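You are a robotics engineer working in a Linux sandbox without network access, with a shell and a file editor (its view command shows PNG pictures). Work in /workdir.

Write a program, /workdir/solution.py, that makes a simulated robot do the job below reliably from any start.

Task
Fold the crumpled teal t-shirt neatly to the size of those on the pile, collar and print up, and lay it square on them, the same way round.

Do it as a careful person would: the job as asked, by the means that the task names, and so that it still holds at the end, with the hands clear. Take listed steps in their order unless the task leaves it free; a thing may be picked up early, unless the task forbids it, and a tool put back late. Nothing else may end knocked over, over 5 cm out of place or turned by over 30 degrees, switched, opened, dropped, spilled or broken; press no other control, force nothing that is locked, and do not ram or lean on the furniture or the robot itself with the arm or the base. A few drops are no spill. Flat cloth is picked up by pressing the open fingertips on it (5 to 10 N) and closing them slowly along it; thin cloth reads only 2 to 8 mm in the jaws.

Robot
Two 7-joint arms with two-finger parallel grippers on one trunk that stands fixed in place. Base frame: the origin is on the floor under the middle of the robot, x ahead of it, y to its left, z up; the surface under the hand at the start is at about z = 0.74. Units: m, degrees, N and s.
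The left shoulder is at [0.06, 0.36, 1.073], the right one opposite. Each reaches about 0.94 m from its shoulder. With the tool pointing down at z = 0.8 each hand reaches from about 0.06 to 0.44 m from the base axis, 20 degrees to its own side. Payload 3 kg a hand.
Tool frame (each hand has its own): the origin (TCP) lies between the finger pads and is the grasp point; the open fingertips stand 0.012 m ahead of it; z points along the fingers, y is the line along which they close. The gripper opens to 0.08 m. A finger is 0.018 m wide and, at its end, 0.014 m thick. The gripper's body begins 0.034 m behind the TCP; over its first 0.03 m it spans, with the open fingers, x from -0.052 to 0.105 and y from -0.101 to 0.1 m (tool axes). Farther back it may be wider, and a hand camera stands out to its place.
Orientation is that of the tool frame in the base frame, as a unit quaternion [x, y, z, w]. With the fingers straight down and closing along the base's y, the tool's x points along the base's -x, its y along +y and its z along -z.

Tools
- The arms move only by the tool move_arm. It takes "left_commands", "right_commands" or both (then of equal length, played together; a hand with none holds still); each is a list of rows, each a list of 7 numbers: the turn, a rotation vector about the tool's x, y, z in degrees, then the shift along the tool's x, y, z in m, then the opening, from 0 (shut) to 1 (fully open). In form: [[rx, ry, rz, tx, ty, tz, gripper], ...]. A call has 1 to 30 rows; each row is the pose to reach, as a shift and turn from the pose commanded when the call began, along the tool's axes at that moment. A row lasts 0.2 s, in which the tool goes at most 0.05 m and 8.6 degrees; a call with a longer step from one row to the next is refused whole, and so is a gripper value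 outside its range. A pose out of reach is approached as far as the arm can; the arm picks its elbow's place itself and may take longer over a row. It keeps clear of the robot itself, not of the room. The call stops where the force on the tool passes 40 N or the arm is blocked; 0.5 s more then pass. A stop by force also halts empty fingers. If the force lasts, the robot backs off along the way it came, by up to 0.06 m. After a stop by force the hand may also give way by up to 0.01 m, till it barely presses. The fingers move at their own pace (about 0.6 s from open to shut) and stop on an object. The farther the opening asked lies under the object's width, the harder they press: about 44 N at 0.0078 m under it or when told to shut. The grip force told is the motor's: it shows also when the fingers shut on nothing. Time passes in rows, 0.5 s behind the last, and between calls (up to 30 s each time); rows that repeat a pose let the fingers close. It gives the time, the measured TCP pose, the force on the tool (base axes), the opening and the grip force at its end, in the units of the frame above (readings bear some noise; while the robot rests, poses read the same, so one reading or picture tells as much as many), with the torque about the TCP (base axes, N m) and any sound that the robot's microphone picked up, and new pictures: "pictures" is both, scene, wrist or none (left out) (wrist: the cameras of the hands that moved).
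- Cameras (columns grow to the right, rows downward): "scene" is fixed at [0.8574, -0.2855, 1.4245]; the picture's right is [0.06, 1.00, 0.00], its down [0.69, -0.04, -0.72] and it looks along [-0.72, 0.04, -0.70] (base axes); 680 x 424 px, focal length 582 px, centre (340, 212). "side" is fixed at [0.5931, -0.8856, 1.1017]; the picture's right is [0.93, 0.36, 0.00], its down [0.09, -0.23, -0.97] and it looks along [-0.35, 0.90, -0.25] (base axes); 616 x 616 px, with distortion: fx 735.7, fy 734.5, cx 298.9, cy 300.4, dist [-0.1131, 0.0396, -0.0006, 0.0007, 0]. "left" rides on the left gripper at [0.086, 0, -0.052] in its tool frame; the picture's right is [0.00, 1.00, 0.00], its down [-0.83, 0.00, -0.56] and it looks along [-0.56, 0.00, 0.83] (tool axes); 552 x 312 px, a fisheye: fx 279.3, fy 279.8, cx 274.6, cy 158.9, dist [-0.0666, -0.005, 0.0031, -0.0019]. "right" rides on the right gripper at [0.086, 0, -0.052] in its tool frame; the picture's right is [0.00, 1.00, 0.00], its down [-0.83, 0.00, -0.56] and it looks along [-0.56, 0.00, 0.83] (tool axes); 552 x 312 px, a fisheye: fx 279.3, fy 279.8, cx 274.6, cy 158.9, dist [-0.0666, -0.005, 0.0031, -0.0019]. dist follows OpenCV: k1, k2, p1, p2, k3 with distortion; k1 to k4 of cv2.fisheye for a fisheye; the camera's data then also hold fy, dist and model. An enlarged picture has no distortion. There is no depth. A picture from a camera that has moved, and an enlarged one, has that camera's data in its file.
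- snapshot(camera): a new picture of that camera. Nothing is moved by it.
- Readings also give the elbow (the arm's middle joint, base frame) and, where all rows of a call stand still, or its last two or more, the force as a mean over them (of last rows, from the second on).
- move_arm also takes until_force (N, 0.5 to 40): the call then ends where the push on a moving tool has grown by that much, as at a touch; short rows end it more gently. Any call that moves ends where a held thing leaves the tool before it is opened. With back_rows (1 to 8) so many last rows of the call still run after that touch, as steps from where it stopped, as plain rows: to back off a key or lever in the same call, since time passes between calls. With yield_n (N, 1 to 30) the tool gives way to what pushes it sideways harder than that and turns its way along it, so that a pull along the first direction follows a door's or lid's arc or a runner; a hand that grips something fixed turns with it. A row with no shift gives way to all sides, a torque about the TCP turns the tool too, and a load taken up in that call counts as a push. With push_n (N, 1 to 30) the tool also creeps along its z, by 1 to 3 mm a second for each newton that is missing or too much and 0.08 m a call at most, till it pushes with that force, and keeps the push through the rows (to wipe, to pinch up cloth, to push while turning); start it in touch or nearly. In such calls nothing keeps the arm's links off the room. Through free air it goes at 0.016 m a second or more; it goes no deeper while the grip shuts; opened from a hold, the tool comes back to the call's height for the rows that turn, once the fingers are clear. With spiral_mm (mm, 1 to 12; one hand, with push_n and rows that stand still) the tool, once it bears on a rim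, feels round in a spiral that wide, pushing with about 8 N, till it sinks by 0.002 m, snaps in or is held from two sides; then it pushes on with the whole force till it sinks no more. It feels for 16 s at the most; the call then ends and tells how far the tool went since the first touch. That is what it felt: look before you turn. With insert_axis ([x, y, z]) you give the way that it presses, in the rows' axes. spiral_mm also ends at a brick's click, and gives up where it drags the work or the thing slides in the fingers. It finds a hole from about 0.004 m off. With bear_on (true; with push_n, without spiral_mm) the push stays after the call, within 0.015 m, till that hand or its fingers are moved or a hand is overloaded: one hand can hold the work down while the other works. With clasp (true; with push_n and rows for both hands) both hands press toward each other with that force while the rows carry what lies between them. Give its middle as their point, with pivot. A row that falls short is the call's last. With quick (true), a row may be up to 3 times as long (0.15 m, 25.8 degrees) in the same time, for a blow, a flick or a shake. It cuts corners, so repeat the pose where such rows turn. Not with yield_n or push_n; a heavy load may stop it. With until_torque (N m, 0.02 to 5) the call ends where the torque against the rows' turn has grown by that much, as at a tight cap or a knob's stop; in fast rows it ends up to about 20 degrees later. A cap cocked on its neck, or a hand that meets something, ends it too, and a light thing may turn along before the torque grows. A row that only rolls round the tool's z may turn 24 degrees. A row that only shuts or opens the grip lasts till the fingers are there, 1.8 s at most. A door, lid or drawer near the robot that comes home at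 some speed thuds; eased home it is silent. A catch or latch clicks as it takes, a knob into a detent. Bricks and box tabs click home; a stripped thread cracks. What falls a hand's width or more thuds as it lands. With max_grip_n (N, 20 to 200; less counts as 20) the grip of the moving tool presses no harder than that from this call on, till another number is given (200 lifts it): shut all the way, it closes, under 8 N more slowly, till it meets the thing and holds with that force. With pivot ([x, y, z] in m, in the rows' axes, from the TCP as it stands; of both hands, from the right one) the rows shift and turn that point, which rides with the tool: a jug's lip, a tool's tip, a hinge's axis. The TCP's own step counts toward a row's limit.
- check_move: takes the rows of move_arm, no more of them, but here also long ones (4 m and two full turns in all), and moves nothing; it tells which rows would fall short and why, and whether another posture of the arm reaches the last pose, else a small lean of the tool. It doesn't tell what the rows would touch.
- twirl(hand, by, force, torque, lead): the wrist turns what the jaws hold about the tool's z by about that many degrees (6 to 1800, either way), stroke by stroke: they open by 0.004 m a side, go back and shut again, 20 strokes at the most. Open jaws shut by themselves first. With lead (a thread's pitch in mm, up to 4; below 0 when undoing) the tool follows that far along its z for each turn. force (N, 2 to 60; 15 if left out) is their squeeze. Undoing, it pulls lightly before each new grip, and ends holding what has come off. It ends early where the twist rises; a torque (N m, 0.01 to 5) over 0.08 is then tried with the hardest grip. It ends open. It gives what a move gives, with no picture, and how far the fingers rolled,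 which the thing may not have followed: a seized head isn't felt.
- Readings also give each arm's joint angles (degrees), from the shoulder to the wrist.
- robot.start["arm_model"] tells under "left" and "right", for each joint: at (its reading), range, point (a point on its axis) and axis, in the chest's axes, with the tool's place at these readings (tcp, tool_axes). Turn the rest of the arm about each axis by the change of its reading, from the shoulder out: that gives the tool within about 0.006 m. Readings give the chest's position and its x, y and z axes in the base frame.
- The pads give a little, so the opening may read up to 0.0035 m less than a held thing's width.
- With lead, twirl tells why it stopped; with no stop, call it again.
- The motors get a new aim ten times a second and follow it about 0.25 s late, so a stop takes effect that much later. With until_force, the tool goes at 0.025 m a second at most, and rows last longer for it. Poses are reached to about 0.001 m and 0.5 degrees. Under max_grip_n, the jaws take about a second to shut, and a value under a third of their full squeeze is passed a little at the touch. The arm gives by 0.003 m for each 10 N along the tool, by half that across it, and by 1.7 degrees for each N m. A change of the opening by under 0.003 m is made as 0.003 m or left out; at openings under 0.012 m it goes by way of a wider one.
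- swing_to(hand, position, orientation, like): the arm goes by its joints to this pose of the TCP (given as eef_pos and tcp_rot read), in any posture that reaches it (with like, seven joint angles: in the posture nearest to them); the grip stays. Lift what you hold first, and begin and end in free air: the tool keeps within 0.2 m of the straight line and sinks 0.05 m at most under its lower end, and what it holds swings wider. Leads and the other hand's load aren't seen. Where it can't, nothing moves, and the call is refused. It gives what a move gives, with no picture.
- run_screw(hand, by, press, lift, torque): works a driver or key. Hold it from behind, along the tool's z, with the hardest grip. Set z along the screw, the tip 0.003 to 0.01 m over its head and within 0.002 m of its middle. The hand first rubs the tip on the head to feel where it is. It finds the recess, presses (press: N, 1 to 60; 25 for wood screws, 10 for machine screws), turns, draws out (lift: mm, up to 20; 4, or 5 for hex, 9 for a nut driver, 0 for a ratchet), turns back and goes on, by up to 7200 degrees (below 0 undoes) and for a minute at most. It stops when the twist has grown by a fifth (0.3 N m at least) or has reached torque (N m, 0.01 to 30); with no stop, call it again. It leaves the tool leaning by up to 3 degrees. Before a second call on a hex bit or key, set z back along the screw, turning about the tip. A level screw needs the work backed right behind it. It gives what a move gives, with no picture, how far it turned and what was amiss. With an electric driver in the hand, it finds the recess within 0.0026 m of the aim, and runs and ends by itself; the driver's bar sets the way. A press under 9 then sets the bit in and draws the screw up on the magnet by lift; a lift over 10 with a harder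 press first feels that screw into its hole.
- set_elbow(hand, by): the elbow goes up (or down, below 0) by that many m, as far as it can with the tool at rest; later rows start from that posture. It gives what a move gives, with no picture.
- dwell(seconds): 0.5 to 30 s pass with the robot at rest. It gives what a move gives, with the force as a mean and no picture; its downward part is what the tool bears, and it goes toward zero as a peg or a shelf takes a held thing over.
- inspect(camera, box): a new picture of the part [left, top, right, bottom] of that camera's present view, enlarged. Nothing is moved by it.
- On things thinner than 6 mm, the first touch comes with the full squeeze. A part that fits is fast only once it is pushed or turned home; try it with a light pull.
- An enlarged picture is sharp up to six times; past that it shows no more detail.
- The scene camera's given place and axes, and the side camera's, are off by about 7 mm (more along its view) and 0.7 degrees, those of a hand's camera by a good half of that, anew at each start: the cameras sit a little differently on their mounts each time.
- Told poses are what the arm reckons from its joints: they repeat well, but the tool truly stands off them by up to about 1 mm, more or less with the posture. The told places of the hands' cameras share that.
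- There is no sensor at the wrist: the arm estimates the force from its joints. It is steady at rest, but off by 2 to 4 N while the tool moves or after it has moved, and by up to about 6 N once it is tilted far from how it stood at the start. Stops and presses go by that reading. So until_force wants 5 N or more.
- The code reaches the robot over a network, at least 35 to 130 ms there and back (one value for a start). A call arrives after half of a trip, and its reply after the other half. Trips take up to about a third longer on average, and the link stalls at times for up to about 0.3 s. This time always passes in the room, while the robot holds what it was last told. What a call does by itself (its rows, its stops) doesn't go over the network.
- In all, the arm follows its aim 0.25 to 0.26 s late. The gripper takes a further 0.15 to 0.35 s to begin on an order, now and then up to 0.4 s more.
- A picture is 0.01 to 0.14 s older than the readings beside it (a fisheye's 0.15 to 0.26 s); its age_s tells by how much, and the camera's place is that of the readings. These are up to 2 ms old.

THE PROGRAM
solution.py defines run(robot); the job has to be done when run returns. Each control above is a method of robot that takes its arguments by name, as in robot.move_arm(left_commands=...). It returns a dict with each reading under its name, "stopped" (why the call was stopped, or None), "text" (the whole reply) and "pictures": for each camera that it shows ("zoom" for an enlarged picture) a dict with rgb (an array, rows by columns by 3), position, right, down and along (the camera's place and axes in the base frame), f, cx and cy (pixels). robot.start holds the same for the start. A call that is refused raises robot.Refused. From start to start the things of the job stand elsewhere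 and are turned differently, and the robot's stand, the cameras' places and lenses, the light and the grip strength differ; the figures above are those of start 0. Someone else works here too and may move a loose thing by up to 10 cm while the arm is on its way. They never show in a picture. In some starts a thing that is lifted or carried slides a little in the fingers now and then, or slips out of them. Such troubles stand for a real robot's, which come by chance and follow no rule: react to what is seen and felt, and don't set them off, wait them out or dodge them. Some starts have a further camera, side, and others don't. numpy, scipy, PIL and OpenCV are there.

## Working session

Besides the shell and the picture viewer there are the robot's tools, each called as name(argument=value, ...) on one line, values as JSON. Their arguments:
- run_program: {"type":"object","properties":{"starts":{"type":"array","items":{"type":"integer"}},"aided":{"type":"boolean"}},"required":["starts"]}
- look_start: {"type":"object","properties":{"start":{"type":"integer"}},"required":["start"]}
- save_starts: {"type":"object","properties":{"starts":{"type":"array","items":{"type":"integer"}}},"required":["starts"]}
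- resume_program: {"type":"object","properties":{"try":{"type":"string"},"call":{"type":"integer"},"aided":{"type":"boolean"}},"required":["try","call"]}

Start 0 reads:
time_s: 0.0
left_eef_pos: [0.4808, -0.0642, 1.0265]
left_tcp_rot: [0.0, 1.0, 0.0, 0.0]
left_force: [0.0, 0.0, 0.0]
left_moment: [0.0, 0.0, 0.0]
left_width: 0.0799
left_grasp_force: 0.0
left_joint angles: [42.1, 10.9, 3.3, 111.2, -0.7, 57.9, 45.8]
left_elbow: [0.1609, 0.262, 1.368]
right_eef_pos: [0.4285, -0.4513, 1.0816]
right_tcp_rot: [0.001, 1.0, 0.0, 0.0]
right_force: [0.0, 0.0, 0.0]
right_moment: [0.0, 0.0, 0.0]
right_width: 0.0799
right_grasp_force: 0.0
right_joint angles: [-13.2, -30.4, -0.7, 147.1, -0.3, 63.4, -13.5]
right_elbow: [-0.0259, -0.3409, 1.3869]
chest position: [-0.0001, 0.0001, 1.0731]
chest axes: [[1.0, 0.0004, 0.0], [-0.0004, 1.0, 0.0], [0.0, 0.0, 1.0]]
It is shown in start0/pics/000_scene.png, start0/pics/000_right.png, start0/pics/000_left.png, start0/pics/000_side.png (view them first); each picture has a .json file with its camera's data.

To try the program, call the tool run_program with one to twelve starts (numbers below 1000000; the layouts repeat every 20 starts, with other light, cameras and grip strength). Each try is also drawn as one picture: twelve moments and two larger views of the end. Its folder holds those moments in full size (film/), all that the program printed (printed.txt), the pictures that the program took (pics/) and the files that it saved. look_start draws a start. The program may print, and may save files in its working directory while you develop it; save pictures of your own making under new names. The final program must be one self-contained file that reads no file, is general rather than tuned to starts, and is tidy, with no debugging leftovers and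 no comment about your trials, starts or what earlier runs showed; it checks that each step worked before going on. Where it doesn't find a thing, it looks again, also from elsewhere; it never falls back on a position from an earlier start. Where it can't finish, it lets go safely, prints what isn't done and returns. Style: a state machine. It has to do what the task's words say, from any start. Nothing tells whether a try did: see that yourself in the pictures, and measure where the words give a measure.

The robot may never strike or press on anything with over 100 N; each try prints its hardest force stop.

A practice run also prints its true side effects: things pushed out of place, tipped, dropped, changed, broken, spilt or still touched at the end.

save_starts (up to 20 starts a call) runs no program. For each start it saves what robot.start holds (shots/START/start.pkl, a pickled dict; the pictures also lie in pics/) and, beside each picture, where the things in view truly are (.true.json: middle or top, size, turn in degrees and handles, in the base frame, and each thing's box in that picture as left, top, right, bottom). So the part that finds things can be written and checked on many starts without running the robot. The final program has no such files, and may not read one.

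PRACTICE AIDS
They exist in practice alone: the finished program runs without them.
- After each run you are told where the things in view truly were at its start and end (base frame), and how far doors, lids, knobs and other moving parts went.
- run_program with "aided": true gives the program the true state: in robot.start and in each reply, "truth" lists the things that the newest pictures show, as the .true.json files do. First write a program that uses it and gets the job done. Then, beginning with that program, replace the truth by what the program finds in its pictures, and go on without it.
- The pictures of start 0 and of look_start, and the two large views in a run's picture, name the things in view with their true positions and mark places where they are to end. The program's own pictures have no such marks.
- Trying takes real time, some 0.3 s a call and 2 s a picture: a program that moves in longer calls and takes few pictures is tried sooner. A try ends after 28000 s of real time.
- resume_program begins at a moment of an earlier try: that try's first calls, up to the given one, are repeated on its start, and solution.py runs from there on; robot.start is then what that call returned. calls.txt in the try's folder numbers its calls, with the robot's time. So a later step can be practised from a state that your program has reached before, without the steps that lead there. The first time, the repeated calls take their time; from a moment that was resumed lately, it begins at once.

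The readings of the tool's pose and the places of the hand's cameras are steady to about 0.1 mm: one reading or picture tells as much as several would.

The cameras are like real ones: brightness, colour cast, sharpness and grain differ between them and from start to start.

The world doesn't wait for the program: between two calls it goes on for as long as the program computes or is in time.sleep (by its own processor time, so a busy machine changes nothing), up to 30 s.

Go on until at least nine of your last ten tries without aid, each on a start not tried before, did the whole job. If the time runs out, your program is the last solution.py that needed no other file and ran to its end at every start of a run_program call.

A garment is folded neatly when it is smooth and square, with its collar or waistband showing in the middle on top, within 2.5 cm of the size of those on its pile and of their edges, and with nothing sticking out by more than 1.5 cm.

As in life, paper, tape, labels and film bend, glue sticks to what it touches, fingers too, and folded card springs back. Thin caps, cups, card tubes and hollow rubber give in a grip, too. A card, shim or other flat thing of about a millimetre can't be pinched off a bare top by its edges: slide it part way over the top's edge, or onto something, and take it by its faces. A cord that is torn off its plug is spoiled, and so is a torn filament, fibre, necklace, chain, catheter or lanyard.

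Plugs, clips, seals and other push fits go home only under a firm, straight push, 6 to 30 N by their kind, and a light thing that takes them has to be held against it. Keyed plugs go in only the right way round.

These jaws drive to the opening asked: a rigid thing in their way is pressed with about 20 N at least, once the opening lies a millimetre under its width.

```bash
cd /workdir; ls -laR . | head -50; nproc; free -g; python3 -c "import numpy, scipy, cv2, PIL; print(numpy.__version__, scipy.__version__, cv2.__version__, PIL.__version__)"; pip list 2>/dev/null; cat start0/pics/*.json
```

```text
.:
total 16
drwxr-xr-x  4 agent agent 4096 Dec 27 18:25 .
drwxr-xr-x 22 root  root  4096 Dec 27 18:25 ..
drwxr-xr-x  2 agent agent 4096 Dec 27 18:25 pics
drwxr-xr-x  3 agent agent 4096 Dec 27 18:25 start0

./pics:
total 8
drwxr-xr-x 2 agent agent 4096 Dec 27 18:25 .
drwxr-xr-x 4 agent agent 4096 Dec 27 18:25 ..

./start0:
total 12
drwxr-xr-x 3 agent agent 4096 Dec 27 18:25 .
drwxr-xr-x 4 agent agent 4096 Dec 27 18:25 ..
drwxr-xr-x 2 agent agent 4096 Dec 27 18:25 pics

./start0/pics:
total 1504
drwxr-xr-x 2 agent agent   4096 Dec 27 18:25 .
drwxr-xr-x 3 agent agent   4096 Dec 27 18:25 ..
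-rw-r--r-- 1 agent agent    272 Jan  1  1970 000_left.json
-rw-r--r-- 1 agent agent 254643 Jan  1  1970 000_left.png
-rw-r--r-- 1 agent agent    274 Jan  1  1970 000_right.json
-rw-r--r-- 1 agent agent 248064 Jan  1  1970 000_right.png
-rw-r--r-- 1 agent agent    198 Jan  1  1970 000_scene.json
-rw-r--r-- 1 agent agent 409883 Jan  1  1970 000_scene.png
-rw-r--r-- 1 agent agent    277 Jan  1  1970 000_side.json
-rw-r--r-- 1 agent agent 593288 Jan  1  1970 000_side.png
2
               total        used        free      shared  buff/cache   available
Mem:               3           0           3           0           0           3
Swap:              0           0           0
2.3.5 1.16.1 4.12.0 12.3.0
{"position": [0.394, -0.0642, 1.078], "right": [-0.0008, 1.0, -0.001], "down": [0.8265, 0.0012, 0.5629], "along": [0.5629, -0.0004, -0.8265], "f": 279.3, "cx": 274.6, "cy": 158.9, "fy": 279.8, "dist": [-0.0666, -0.005, 0.0031, -0.0019], "model": "fisheye", "age_s": 0.204}{"position": [0.3428, -0.4516, 1.1342], "right": [0.0016, 1.0, 0.0003], "down": [0.8267, -0.0014, 0.5627], "along": [0.5627, -0.0006, -0.8267], "f": 279.3, "cx": 274.6, "cy": 158.9, "fy": 279.8, "dist": [-0.0666, -0.005, 0.0031, -0.0019], "model": "fisheye", "age_s": 0.234}{"position": [0.8574, -0.2855, 1.4245], "right": [0.0616, 0.9981, 0.0], "down": [0.6946, -0.0429, -0.7182], "along": [-0.7168, 0.0442, -0.6959], "f": 582.5, "cx": 340.0, "cy": 212.0, "age_s": 0.096}{"position": [0.5931, -0.8856, 1.1017], "right": [0.9339, 0.3576, 0.0], "down": [0.0895, -0.2339, -0.9681], "along": [-0.3462, 0.9041, -0.2504], "f": 735.7, "cx": 298.9, "cy": 300.4, "fy": 734.5, "dist": [-0.1131, 0.0396, -0.0006, 0.0007, 0], "model": "radial", "age_s": 0.081}
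```

View /workdir/start0/pics/000_scene.png

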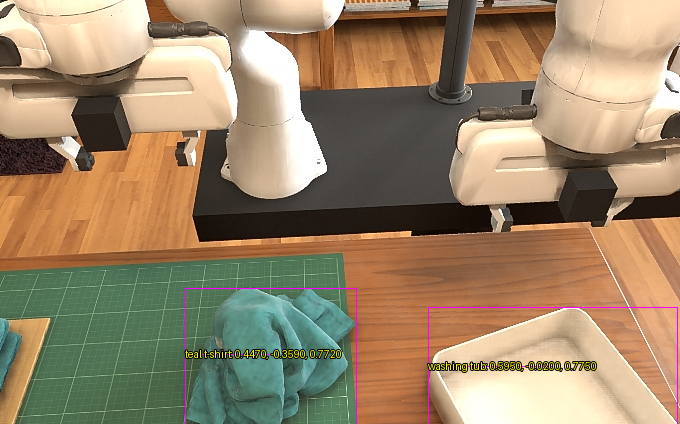

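View /workdir/start0/pics/000_side.png

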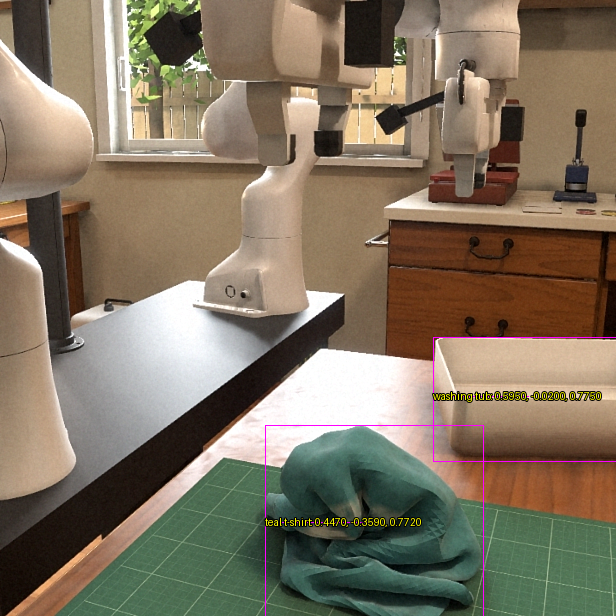

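View /workdir/start0/pics/000_left.png

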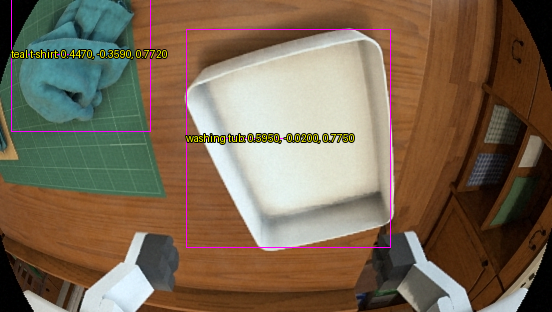

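View /workdir/start0/pics/000_right.png

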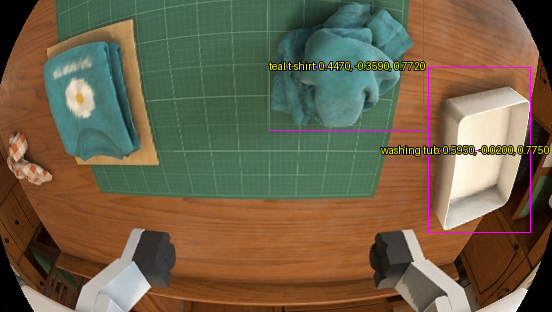

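save_starts(starts=[0,1,2,3,4,5,6,7,8,9,10,11,12,13,14,15,16,17,18,19])

```text
shots/0: start.pkl, pics/000_scene.true.json, pics/000_right.true.json, pics/000_left.true.json, pics/000_side.true.json
shots/1: start.pkl, pics/000_scene.true.json, pics/000_right.true.json, pics/000_left.true.json, pics/000_side.true.json
shots/2: start.pkl, pics/000_scene.true.json, pics/000_right.true.json, pics/000_left.true.json, pics/000_side.true.json
shots/3: start.pkl, pics/000_scene.true.json, pics/000_right.true.json, pics/000_left.true.json, pics/000_side.true.json
shots/4: start.pkl, pics/000_scene.true.json, pics/000_right.true.json, pics/000_left.true.json, pics/000_side.true.json
shots/5: start.pkl, pics/000_scene.true.json, pics/000_right.true.json, pics/000_left.true.json, pics/000_side.true.json
shots/6: start.pkl, pics/000_scene.true.json, pics/000_right.true.json, pics/000_left.true.json, pics/000_side.true.json
shots/7: start.pkl, pics/000_scene.true.json, pics/000_right.true.json, pics/000_left.true.json, pics/000_side.true.json
shots/8: start.pkl, pics/000_scene.true.json, pics/000_right.true.json, pics/000_left.true.json, pics/000_side.true.json
shots/9: start.pkl, pics/000_scene.true.json, pics/000_right.true.json, pics/000_left.true.json, pics/000_side.true.json
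shots/10: start.pkl, pics/000_scene.true.json, pics/000_right.true.json, pics/000_left.true.json, pics/000_side.true.json
shots/11: start.pkl, pics/000_scene.true.json, pics/000_right.true.json, pics/000_left.true.json, pics/000_side.true.json
shots/12: start.pkl, pics/000_scene.true.json, pics/000_right.true.json, pics/000_left.true.json, pics/000_side.true.json
shots/13: start.pkl, pics/000_scene.true.json, pics/000_right.true.json, pics/000_left.true.json, pics/000_side.true.json
shots/14: start.pkl, pics/000_scene.true.json, pics/000_right.true.json, pics/000_left.true.json, pics/000_side.true.json
shots/15: start.pkl, pics/000_scene.true.json, pics/000_right.true.json, pics/000_left.true.json, pics/000_side.true.json
shots/16: start.pkl, pics/000_scene.true.json, pics/000_right.true.json, pics/000_left.true.json, pics/000_side.true.json
shots/17: start.pkl, pics/000_scene.true.json, pics/000_right.true.json, pics/000_left.true.json, pics/000_side.true.json
shots/18: start.pkl, pics/000_scene.true.json, pics/000_right.true.json, pics/000_left.true.json, pics/000_side.true.json
shots/19: start.pkl, pics/000_scene.true.json, pics/000_right.true.json, pics/000_left.true.json, pics/000_side.true.json
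```

look_start(start=1)

```text
time_s: 0.0
left_eef_pos: [0.4771, -0.0886, 1.1064]
left_tcp_rot: [-0.001, 1.0, 0.0, 0.0]
left_force: [0.0, 0.0, 0.0]
left_moment: [0.0, 0.0, 0.0]
left_width: 0.08
left_grasp_force: 0.0
left_joint angles: [46.9, 10.0, 0.2, 100.5, -0.1, 69.6, 47.2]
left_elbow: [0.1529, 0.2611, 1.3701]
right_eef_pos: [0.476, -0.5055, 1.097]
right_tcp_rot: [0.0, 1.0, -0.001, 0.0]
right_force: [0.0, 0.0, 0.0]
right_moment: [0.0, 0.0, 0.0]
right_width: 0.08
right_grasp_force: 0.0
right_joint angles: [-19.0, -19.7, -0.2, 135.7, -0.1, 63.9, -19.2]
right_elbow: [0.033, -0.351, 1.3981]
chest position: [-0.0, -0.0, 1.0729]
chest axes: [[1.0, 0.0004, 0.0], [-0.0004, 1.0, 0.0], [0.0, 0.0, 1.0]]
pictures: runs/002_start1/pics/000_scene.png, runs/002_start1/pics/000_right.png, runs/002_start1/pics/000_left.png, runs/002_start1/pics/000_side.png
```

```bash
cd /workdir; mkdir -p dev; cat > dev/mont.py <<'E'
import pickle, numpy as np, cv2
for g in range(4):
    rows=[]
    for i in range(g*5,g*5+5):
        s=pickle.load(open(f'shots/{i}/start.pkl','rb'))
        P=s['pictures']
        ims=[cv2.resize(P['scene']['rgb'],(500,312)),P['right']['rgb'],P['left']['rgb']]
        ims=[cv2.resize(im,(im.shape[1]*312//im.shape[0],312)) for im in ims]
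        r=np.hstack(ims).copy()
        cv2.putText(r,str(i),(5,25),0,1,(255,0,255),2)
        rows.append(r)
        print(i,s['left_eef_pos'],s['right_eef_pos'],s['chest position'],P['scene']['position'],list(P), [p['rgb'].shape for p in P.values()])
    w=max(r.shape[1] for r in rows)
    rows=[np.pad(r,((0,0),(0,w-r.shape[1]),(0,0))) for r in rows]
    cv2.imwrite(f'dev/m{g}.png',np.vstack(rows)[:,:,::-1])
E
python3 dev/mont.py
```

```text
0 [0.4808, -0.0642, 1.0265] [0.4285, -0.4513, 1.0816] [-0.0001, 0.0001, 1.0731] [ 0.8574 -0.2855  1.4245] ['scene', 'right', 'left', 'side'] [(424, 680, 3), (312, 552, 3), (312, 552, 3), (616, 616, 3)]
1 [0.4771, -0.0886, 1.1064] [0.476, -0.5055, 1.097] [-0.0, -0.0, 1.0729] [ 0.2958 -0.8883  1.3644] ['scene', 'right', 'left', 'side'] [(424, 680, 3), (312, 552, 3), (312, 552, 3), (616, 616, 3)]
2 [0.4084, -0.0404, 1.0813] [0.3926, -0.5029, 1.0736] [-0.0, 0.0, 1.0731] [ 0.0263 -0.7191  1.414 ] ['scene', 'right', 'left', 'side'] [(424, 680, 3), (312, 552, 3), (312, 552, 3), (616, 616, 3)]
3 [0.4089, -0.0449, 1.0827] [0.4248, -0.5206, 1.028] [0.0001, 0.0, 1.0731] [ 0.6483 -0.7015  1.4697] ['scene', 'right', 'left', 'side'] [(424, 680, 3), (312, 552, 3), (312, 552, 3), (616, 616, 3)]
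4 [0.4066, -0.0562, 1.0857] [0.3388, -0.4629, 1.0833] [-0.0, -0.0, 1.0729] [ 0.7297 -0.6206  1.4024] ['scene', 'right', 'left', 'side'] [(424, 680, 3), (312, 552, 3), (312, 552, 3), (616, 616, 3)]
5 [0.4072, -0.0516, 1.0986] [0.4275, -0.4831, 1.0388] [-0.0, -0.0002, 1.073] [ 0.9512 -0.5265  1.303 ] ['scene', 'right', 'left', 'side'] [(424, 680, 3), (312, 552, 3), (312, 552, 3), (616, 616, 3)]
6 [0.5476, -0.0042, 1.1089] [0.3664, -0.3944, 1.0618] [0.0, 0.0002, 1.0729] [0.9507 0.0492 1.4056] ['scene', 'right', 'left', 'side'] [(424, 680, 3), (312, 552, 3), (312, 552, 3), (616, 616, 3)]
7 [0.4761, -0.0933, 1.0968] [0.4333, -0.5171, 1.0594] [-0.0001, -0.0001, 1.073] [ 0.0327 -0.7176  1.4086] ['scene', 'right', 'left', 'side'] [(424, 680, 3), (312, 552, 3), (312, 552, 3), (616, 616, 3)]
8 [0.4853, -0.0059, 1.0923] [0.4127, -0.5585, 1.0194] [0.0001, -0.0001, 1.073] [ 0.8791 -0.2382  1.5267] ['scene', 'right', 'left', 'side'] [(424, 680, 3), (312, 552, 3), (312, 552, 3), (616, 616, 3)]
9 [0.4827, -0.0483, 1.0105] [0.398, -0.4881, 1.0162] [0.0002, 0.0001, 1.073] [ 0.9573 -0.3302  1.3116] ['scene', 'right', 'left', 'side'] [(424, 680, 3), (312, 552, 3), (312, 552, 3), (616, 616, 3)]
10 [0.6194, -0.0361, 1.0755] [0.4428, -0.4755, 1.0646] [0.0, 0.0001, 1.0731] [ 0.9179 -0.5657  1.4393] ['scene', 'right', 'left', 'side'] [(424, 680, 3), (312, 552, 3), (312, 552, 3), (616, 616, 3)]
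11 [0.5897, -0.0435, 1.0083] [0.3536, -0.4371, 1.0277] [0.0, -0.0001, 1.0731] [ 0.9972 -0.1425  1.3449] ['scene', 'right', 'left', 'side'] [(424, 680, 3), (312, 552, 3), (312, 552, 3), (616, 616, 3)]
12 [0.4838, -0.0341, 1.0448] [0.3731, -0.4694, 1.0676] [0.0002, -0.0001, 1.073] [ 0.8281 -0.6582  1.3154] ['scene', 'right', 'left', 'side'] [(424, 680, 3), (312, 552, 3), (312, 552, 3), (616, 616, 3)]
13 [0.5318, -0.0056, 1.1026] [0.411, -0.4244, 1.0803] [-0.0, 0.0003, 1.0731] [ 0.9016 -0.5807  1.3373] ['scene', 'right', 'left', 'side'] [(424, 680, 3), (312, 552, 3), (312, 552, 3), (616, 616, 3)]
14 [0.517, -0.0112, 1.0312] [0.2885, -0.4402, 1.1123] [-0.0001, -0.0001, 1.0729] [ 0.8616 -0.6444  1.3193] ['scene', 'right', 'left', 'side'] [(424, 680, 3), (312, 552, 3), (312, 552, 3), (616, 616, 3)]
15 [0.4782, -0.0821, 1.0509] [0.3504, -0.4892, 1.0655] [0.0001, 0.0, 1.0731] [ 0.7998 -0.5775  1.4056] ['scene', 'right', 'left', 'side'] [(424, 680, 3), (312, 552, 3), (312, 552, 3), (616, 616, 3)]
16 [0.4083, -0.0442, 1.1088] [0.4274, -0.456, 1.0707] [0.0002, -0.0001, 1.0729] [ 0.7303 -0.4593  1.5084] ['scene', 'right', 'left', 'side'] [(424, 680, 3), (312, 552, 3), (312, 552, 3), (616, 616, 3)]
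17 [0.4847, -0.0242, 1.0611] [0.44, -0.5105, 1.105] [-0.0001, -0.0, 1.0728] [-0.1083 -0.6577  1.3577] ['scene', 'right', 'left', 'side'] [(424, 680, 3), (312, 552, 3), (312, 552, 3), (616, 616, 3)]
18 [0.4823, -0.0537, 1.0239] [0.3512, -0.5014, 1.0395] [-0.0, 0.0, 1.0729] [ 0.7971 -0.6671  1.3477] ['scene', 'right', 'left', 'side'] [(424, 680, 3), (312, 552, 3), (312, 552, 3), (616, 616, 3)]
19 [0.4094, -0.0298, 1.1011] [0.4176, -0.5228, 1.069] [-0.0, -0.0001, 1.0731] [ 0.8523 -0.2637  1.5299] ['scene', 'right', 'left', 'side'] [(424, 680, 3), (312, 552, 3), (312, 552, 3), (616, 616, 3)]
```

View /workdir/dev/m0.png

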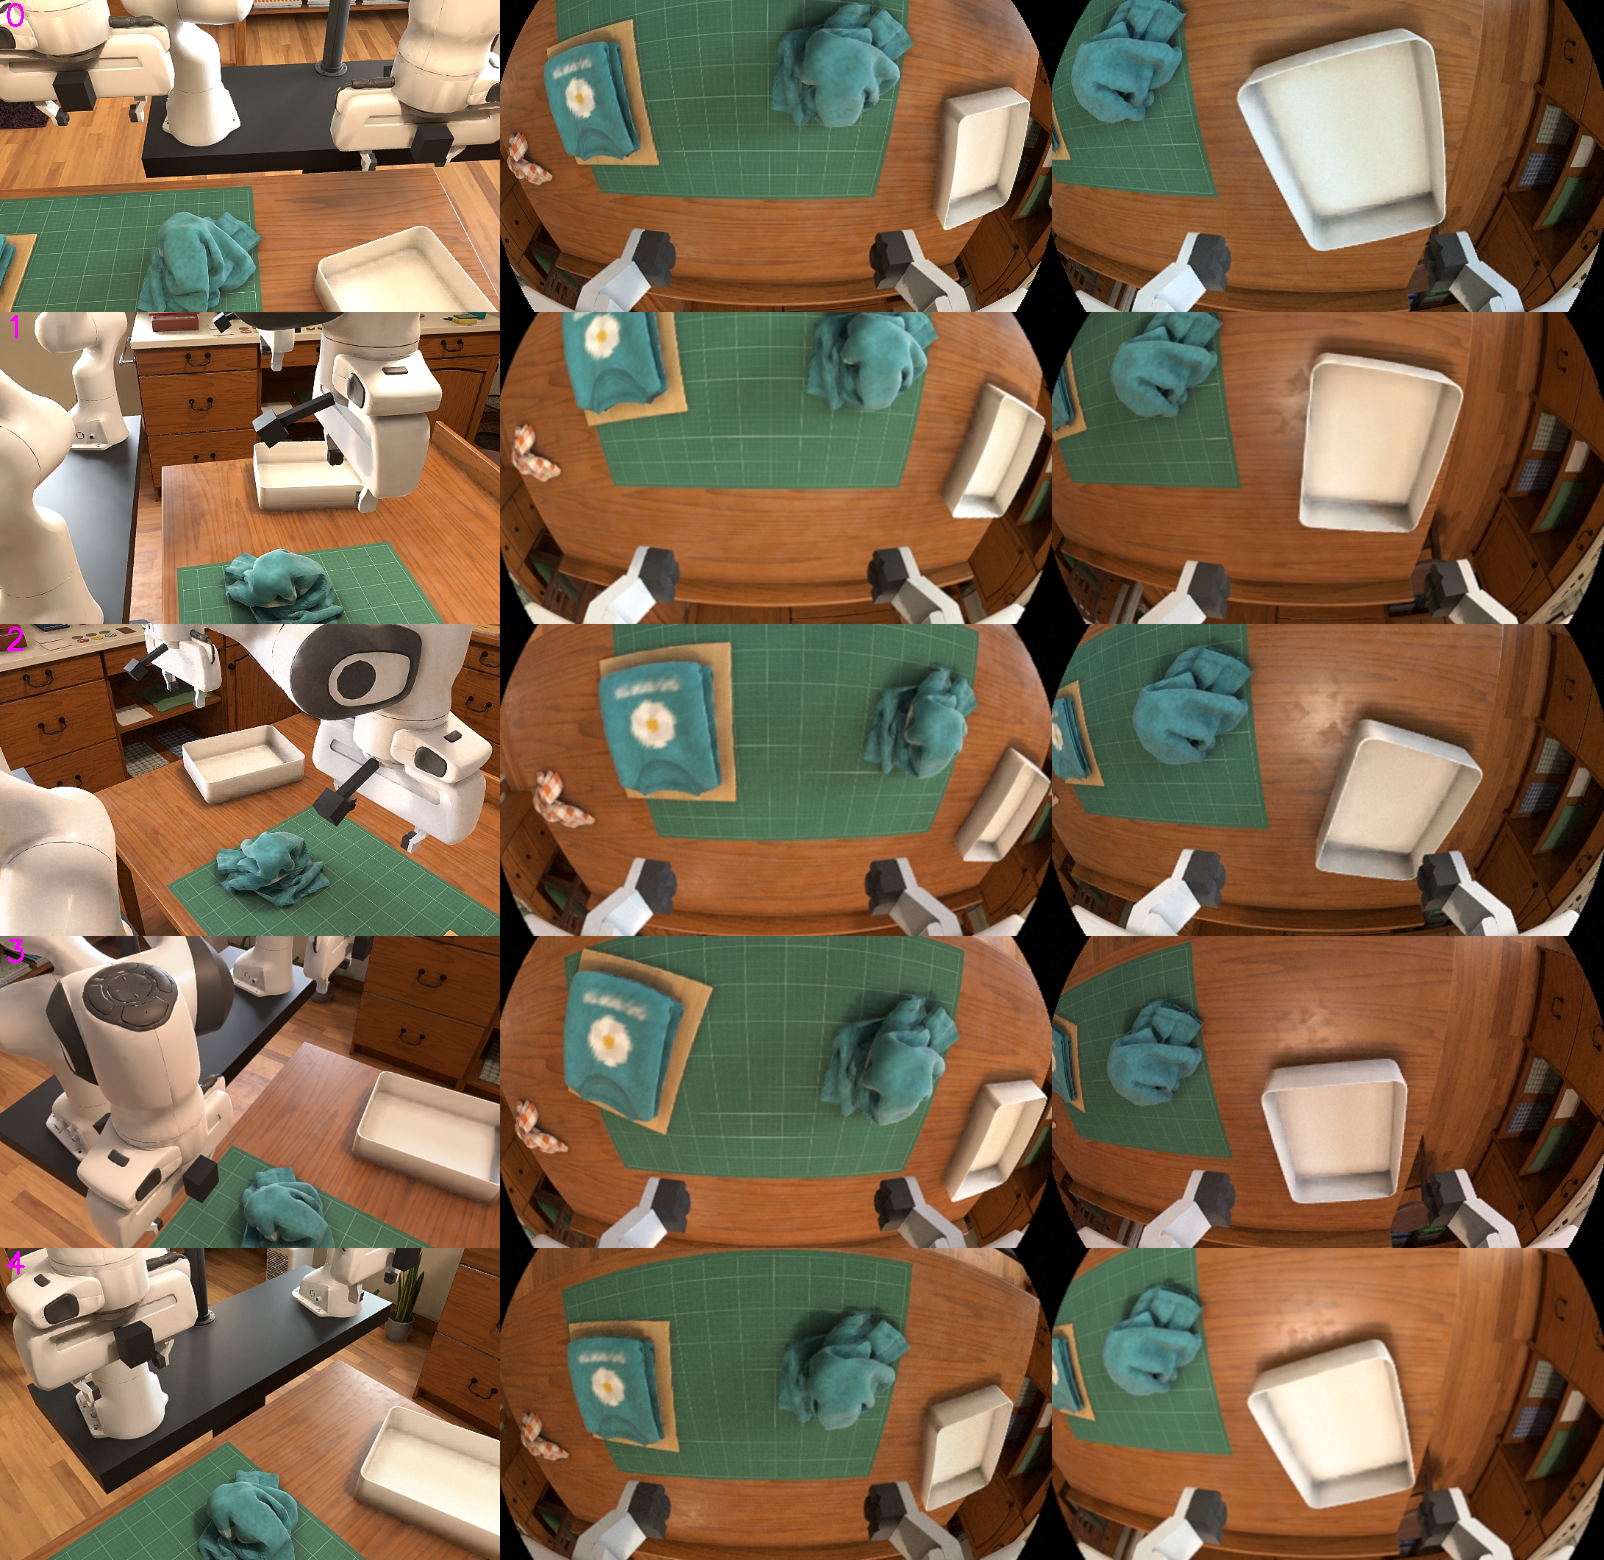

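View /workdir/dev/m1.png

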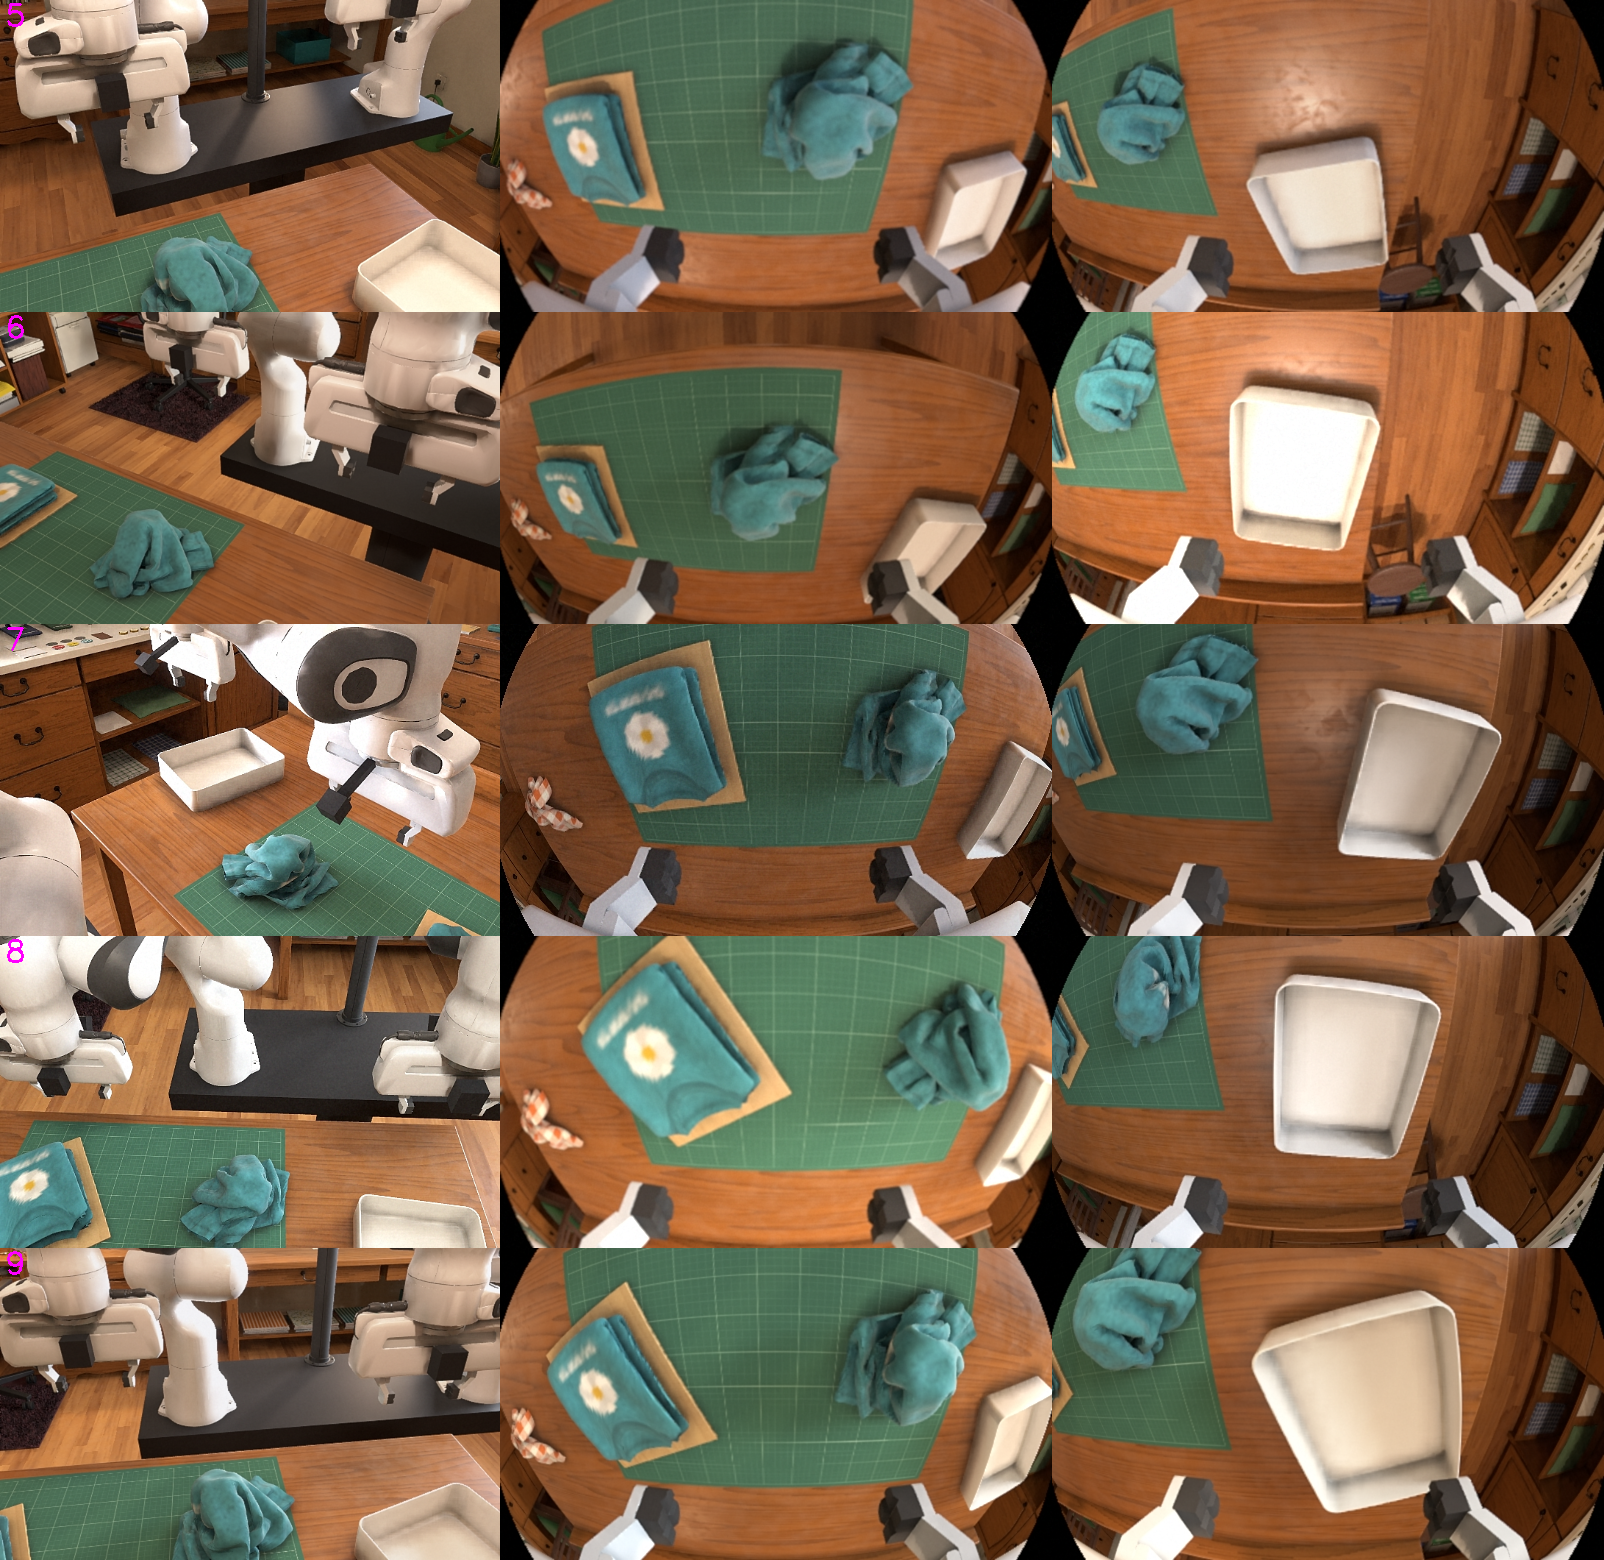

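View /workdir/dev/m2.png

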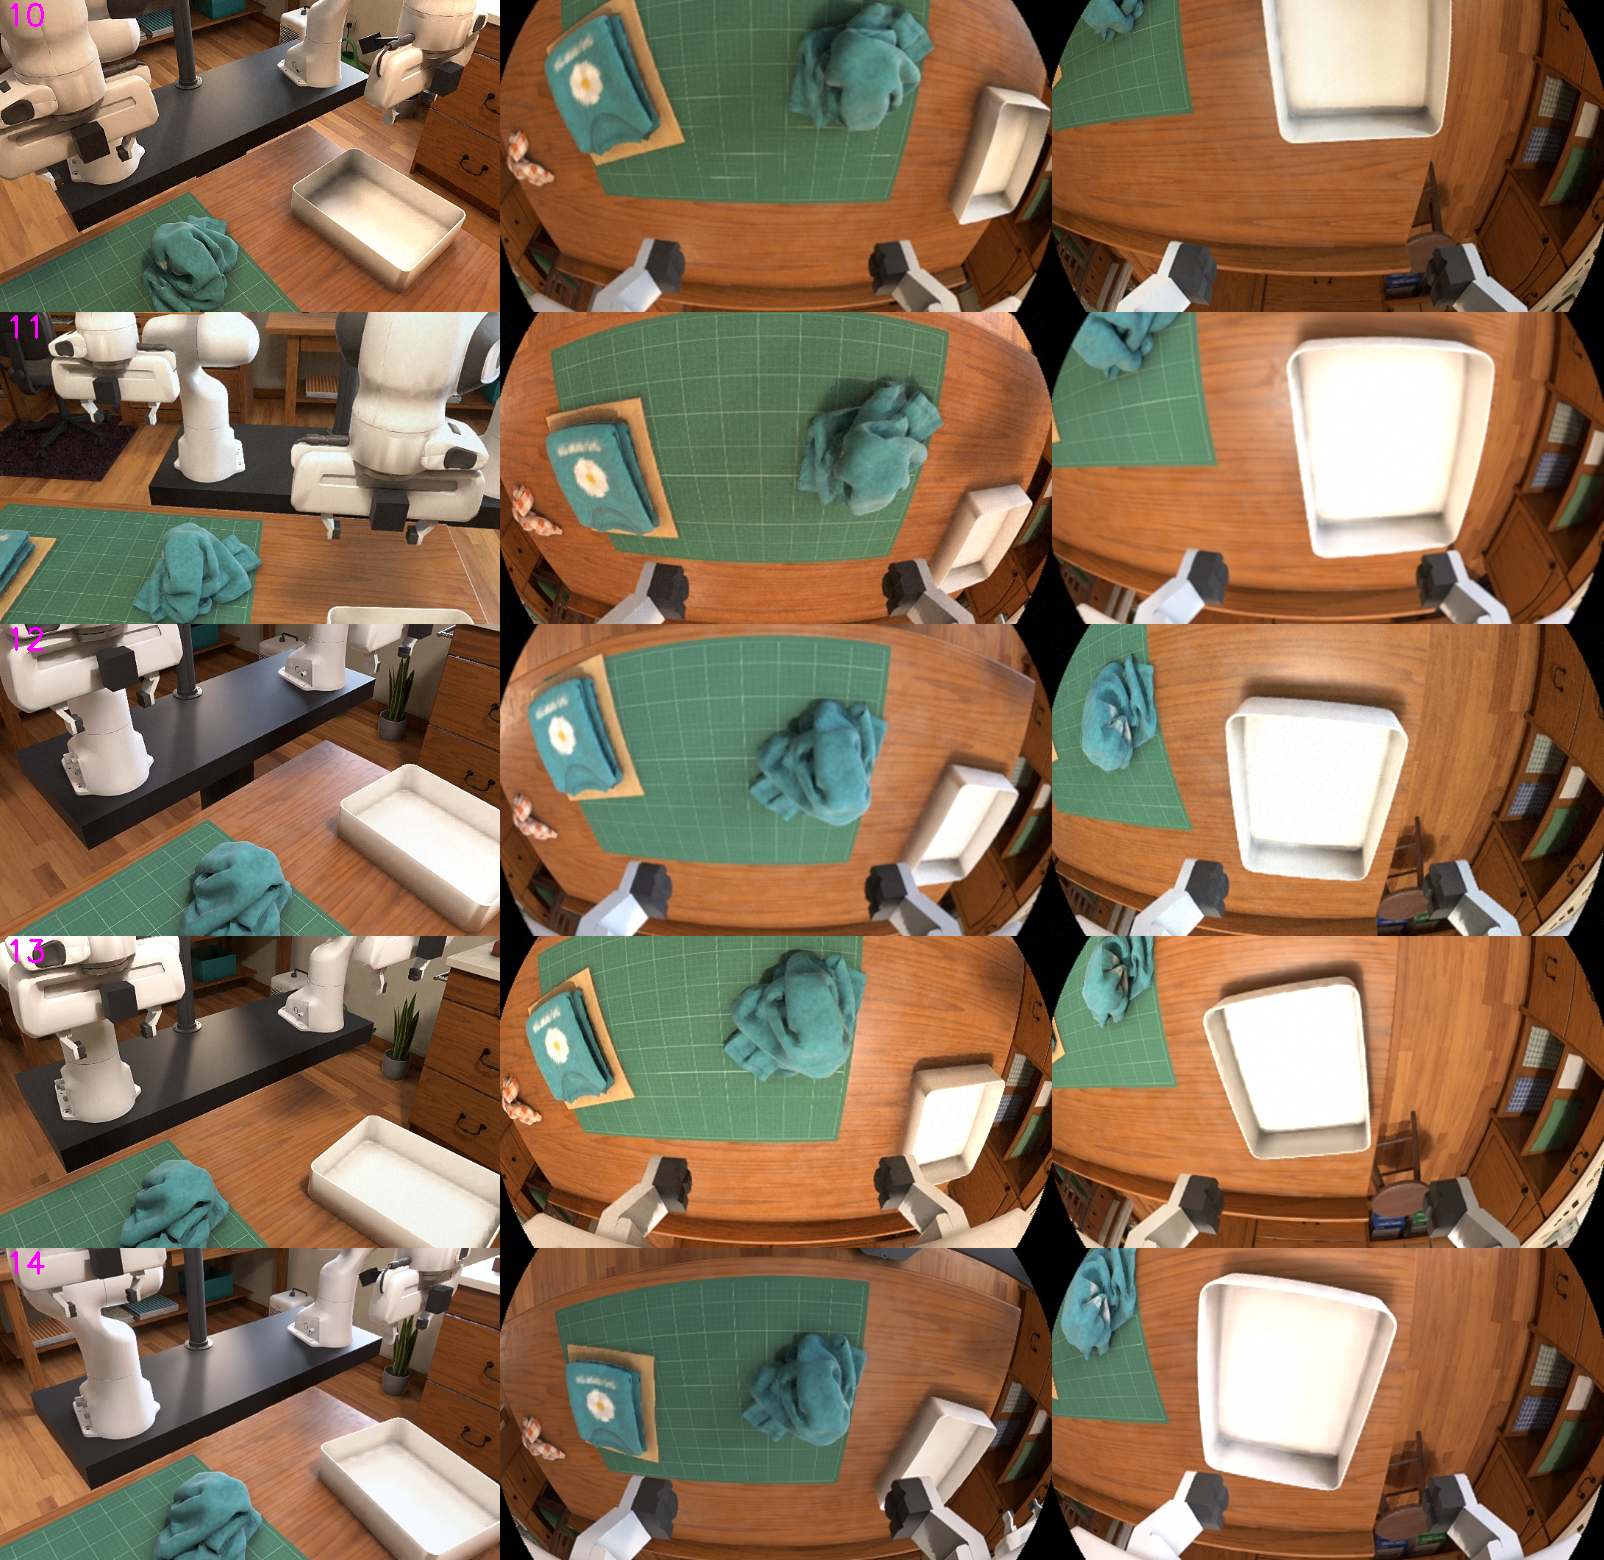

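View /workdir/dev/m3.png

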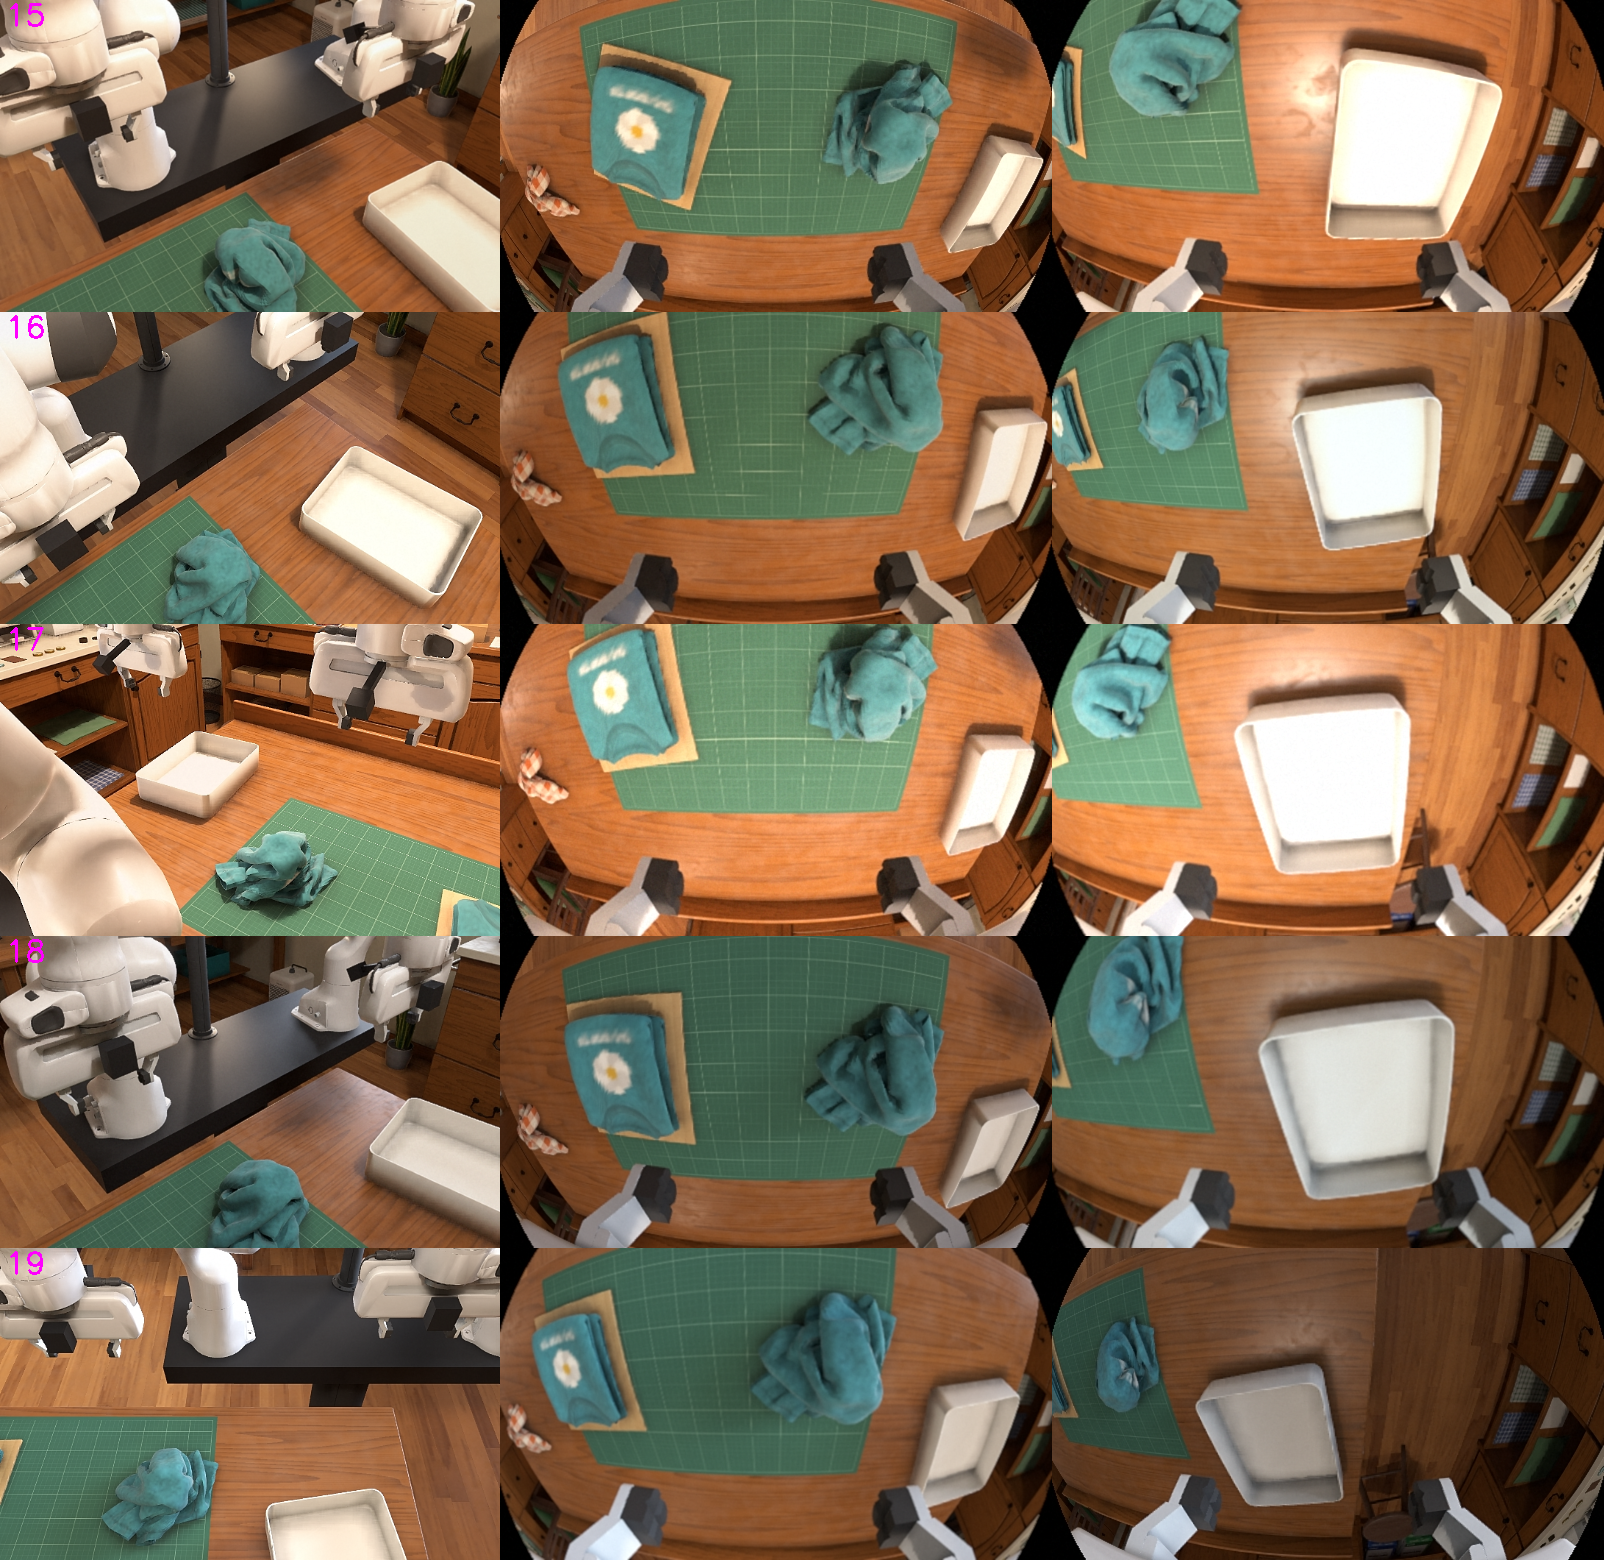

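```bash
cd /workdir; python3 -c "
import json,glob
for i in range(20):
    T={}
    for f in glob.glob(f'shots/{i}/pics/*.true.json'):
        for t in json.load(open(f))['things']:
            t.pop('box'); T[t['name']]=t
    print(i)
    for t in T.values():
        t.pop('corners',0); t.pop('own_corners',0)
        print('  ',*t.values())
"
```

```text
0
   teal t-shirt [0.447, -0.359, 0.772] 0.851 0.2 [0.363, -0.337, 0.745]
   washing tub [0.595, -0.02, 0.775] [0.285, 0.215, 0.07] 17.0 0 [0.74, 0.81]Traceback (most recent call last):
  File "<string>", line 7, in <module>
    t.pop('box'); T[t['name']]=t
    ~~~~~^^^^^^^
KeyError: 'box'
```

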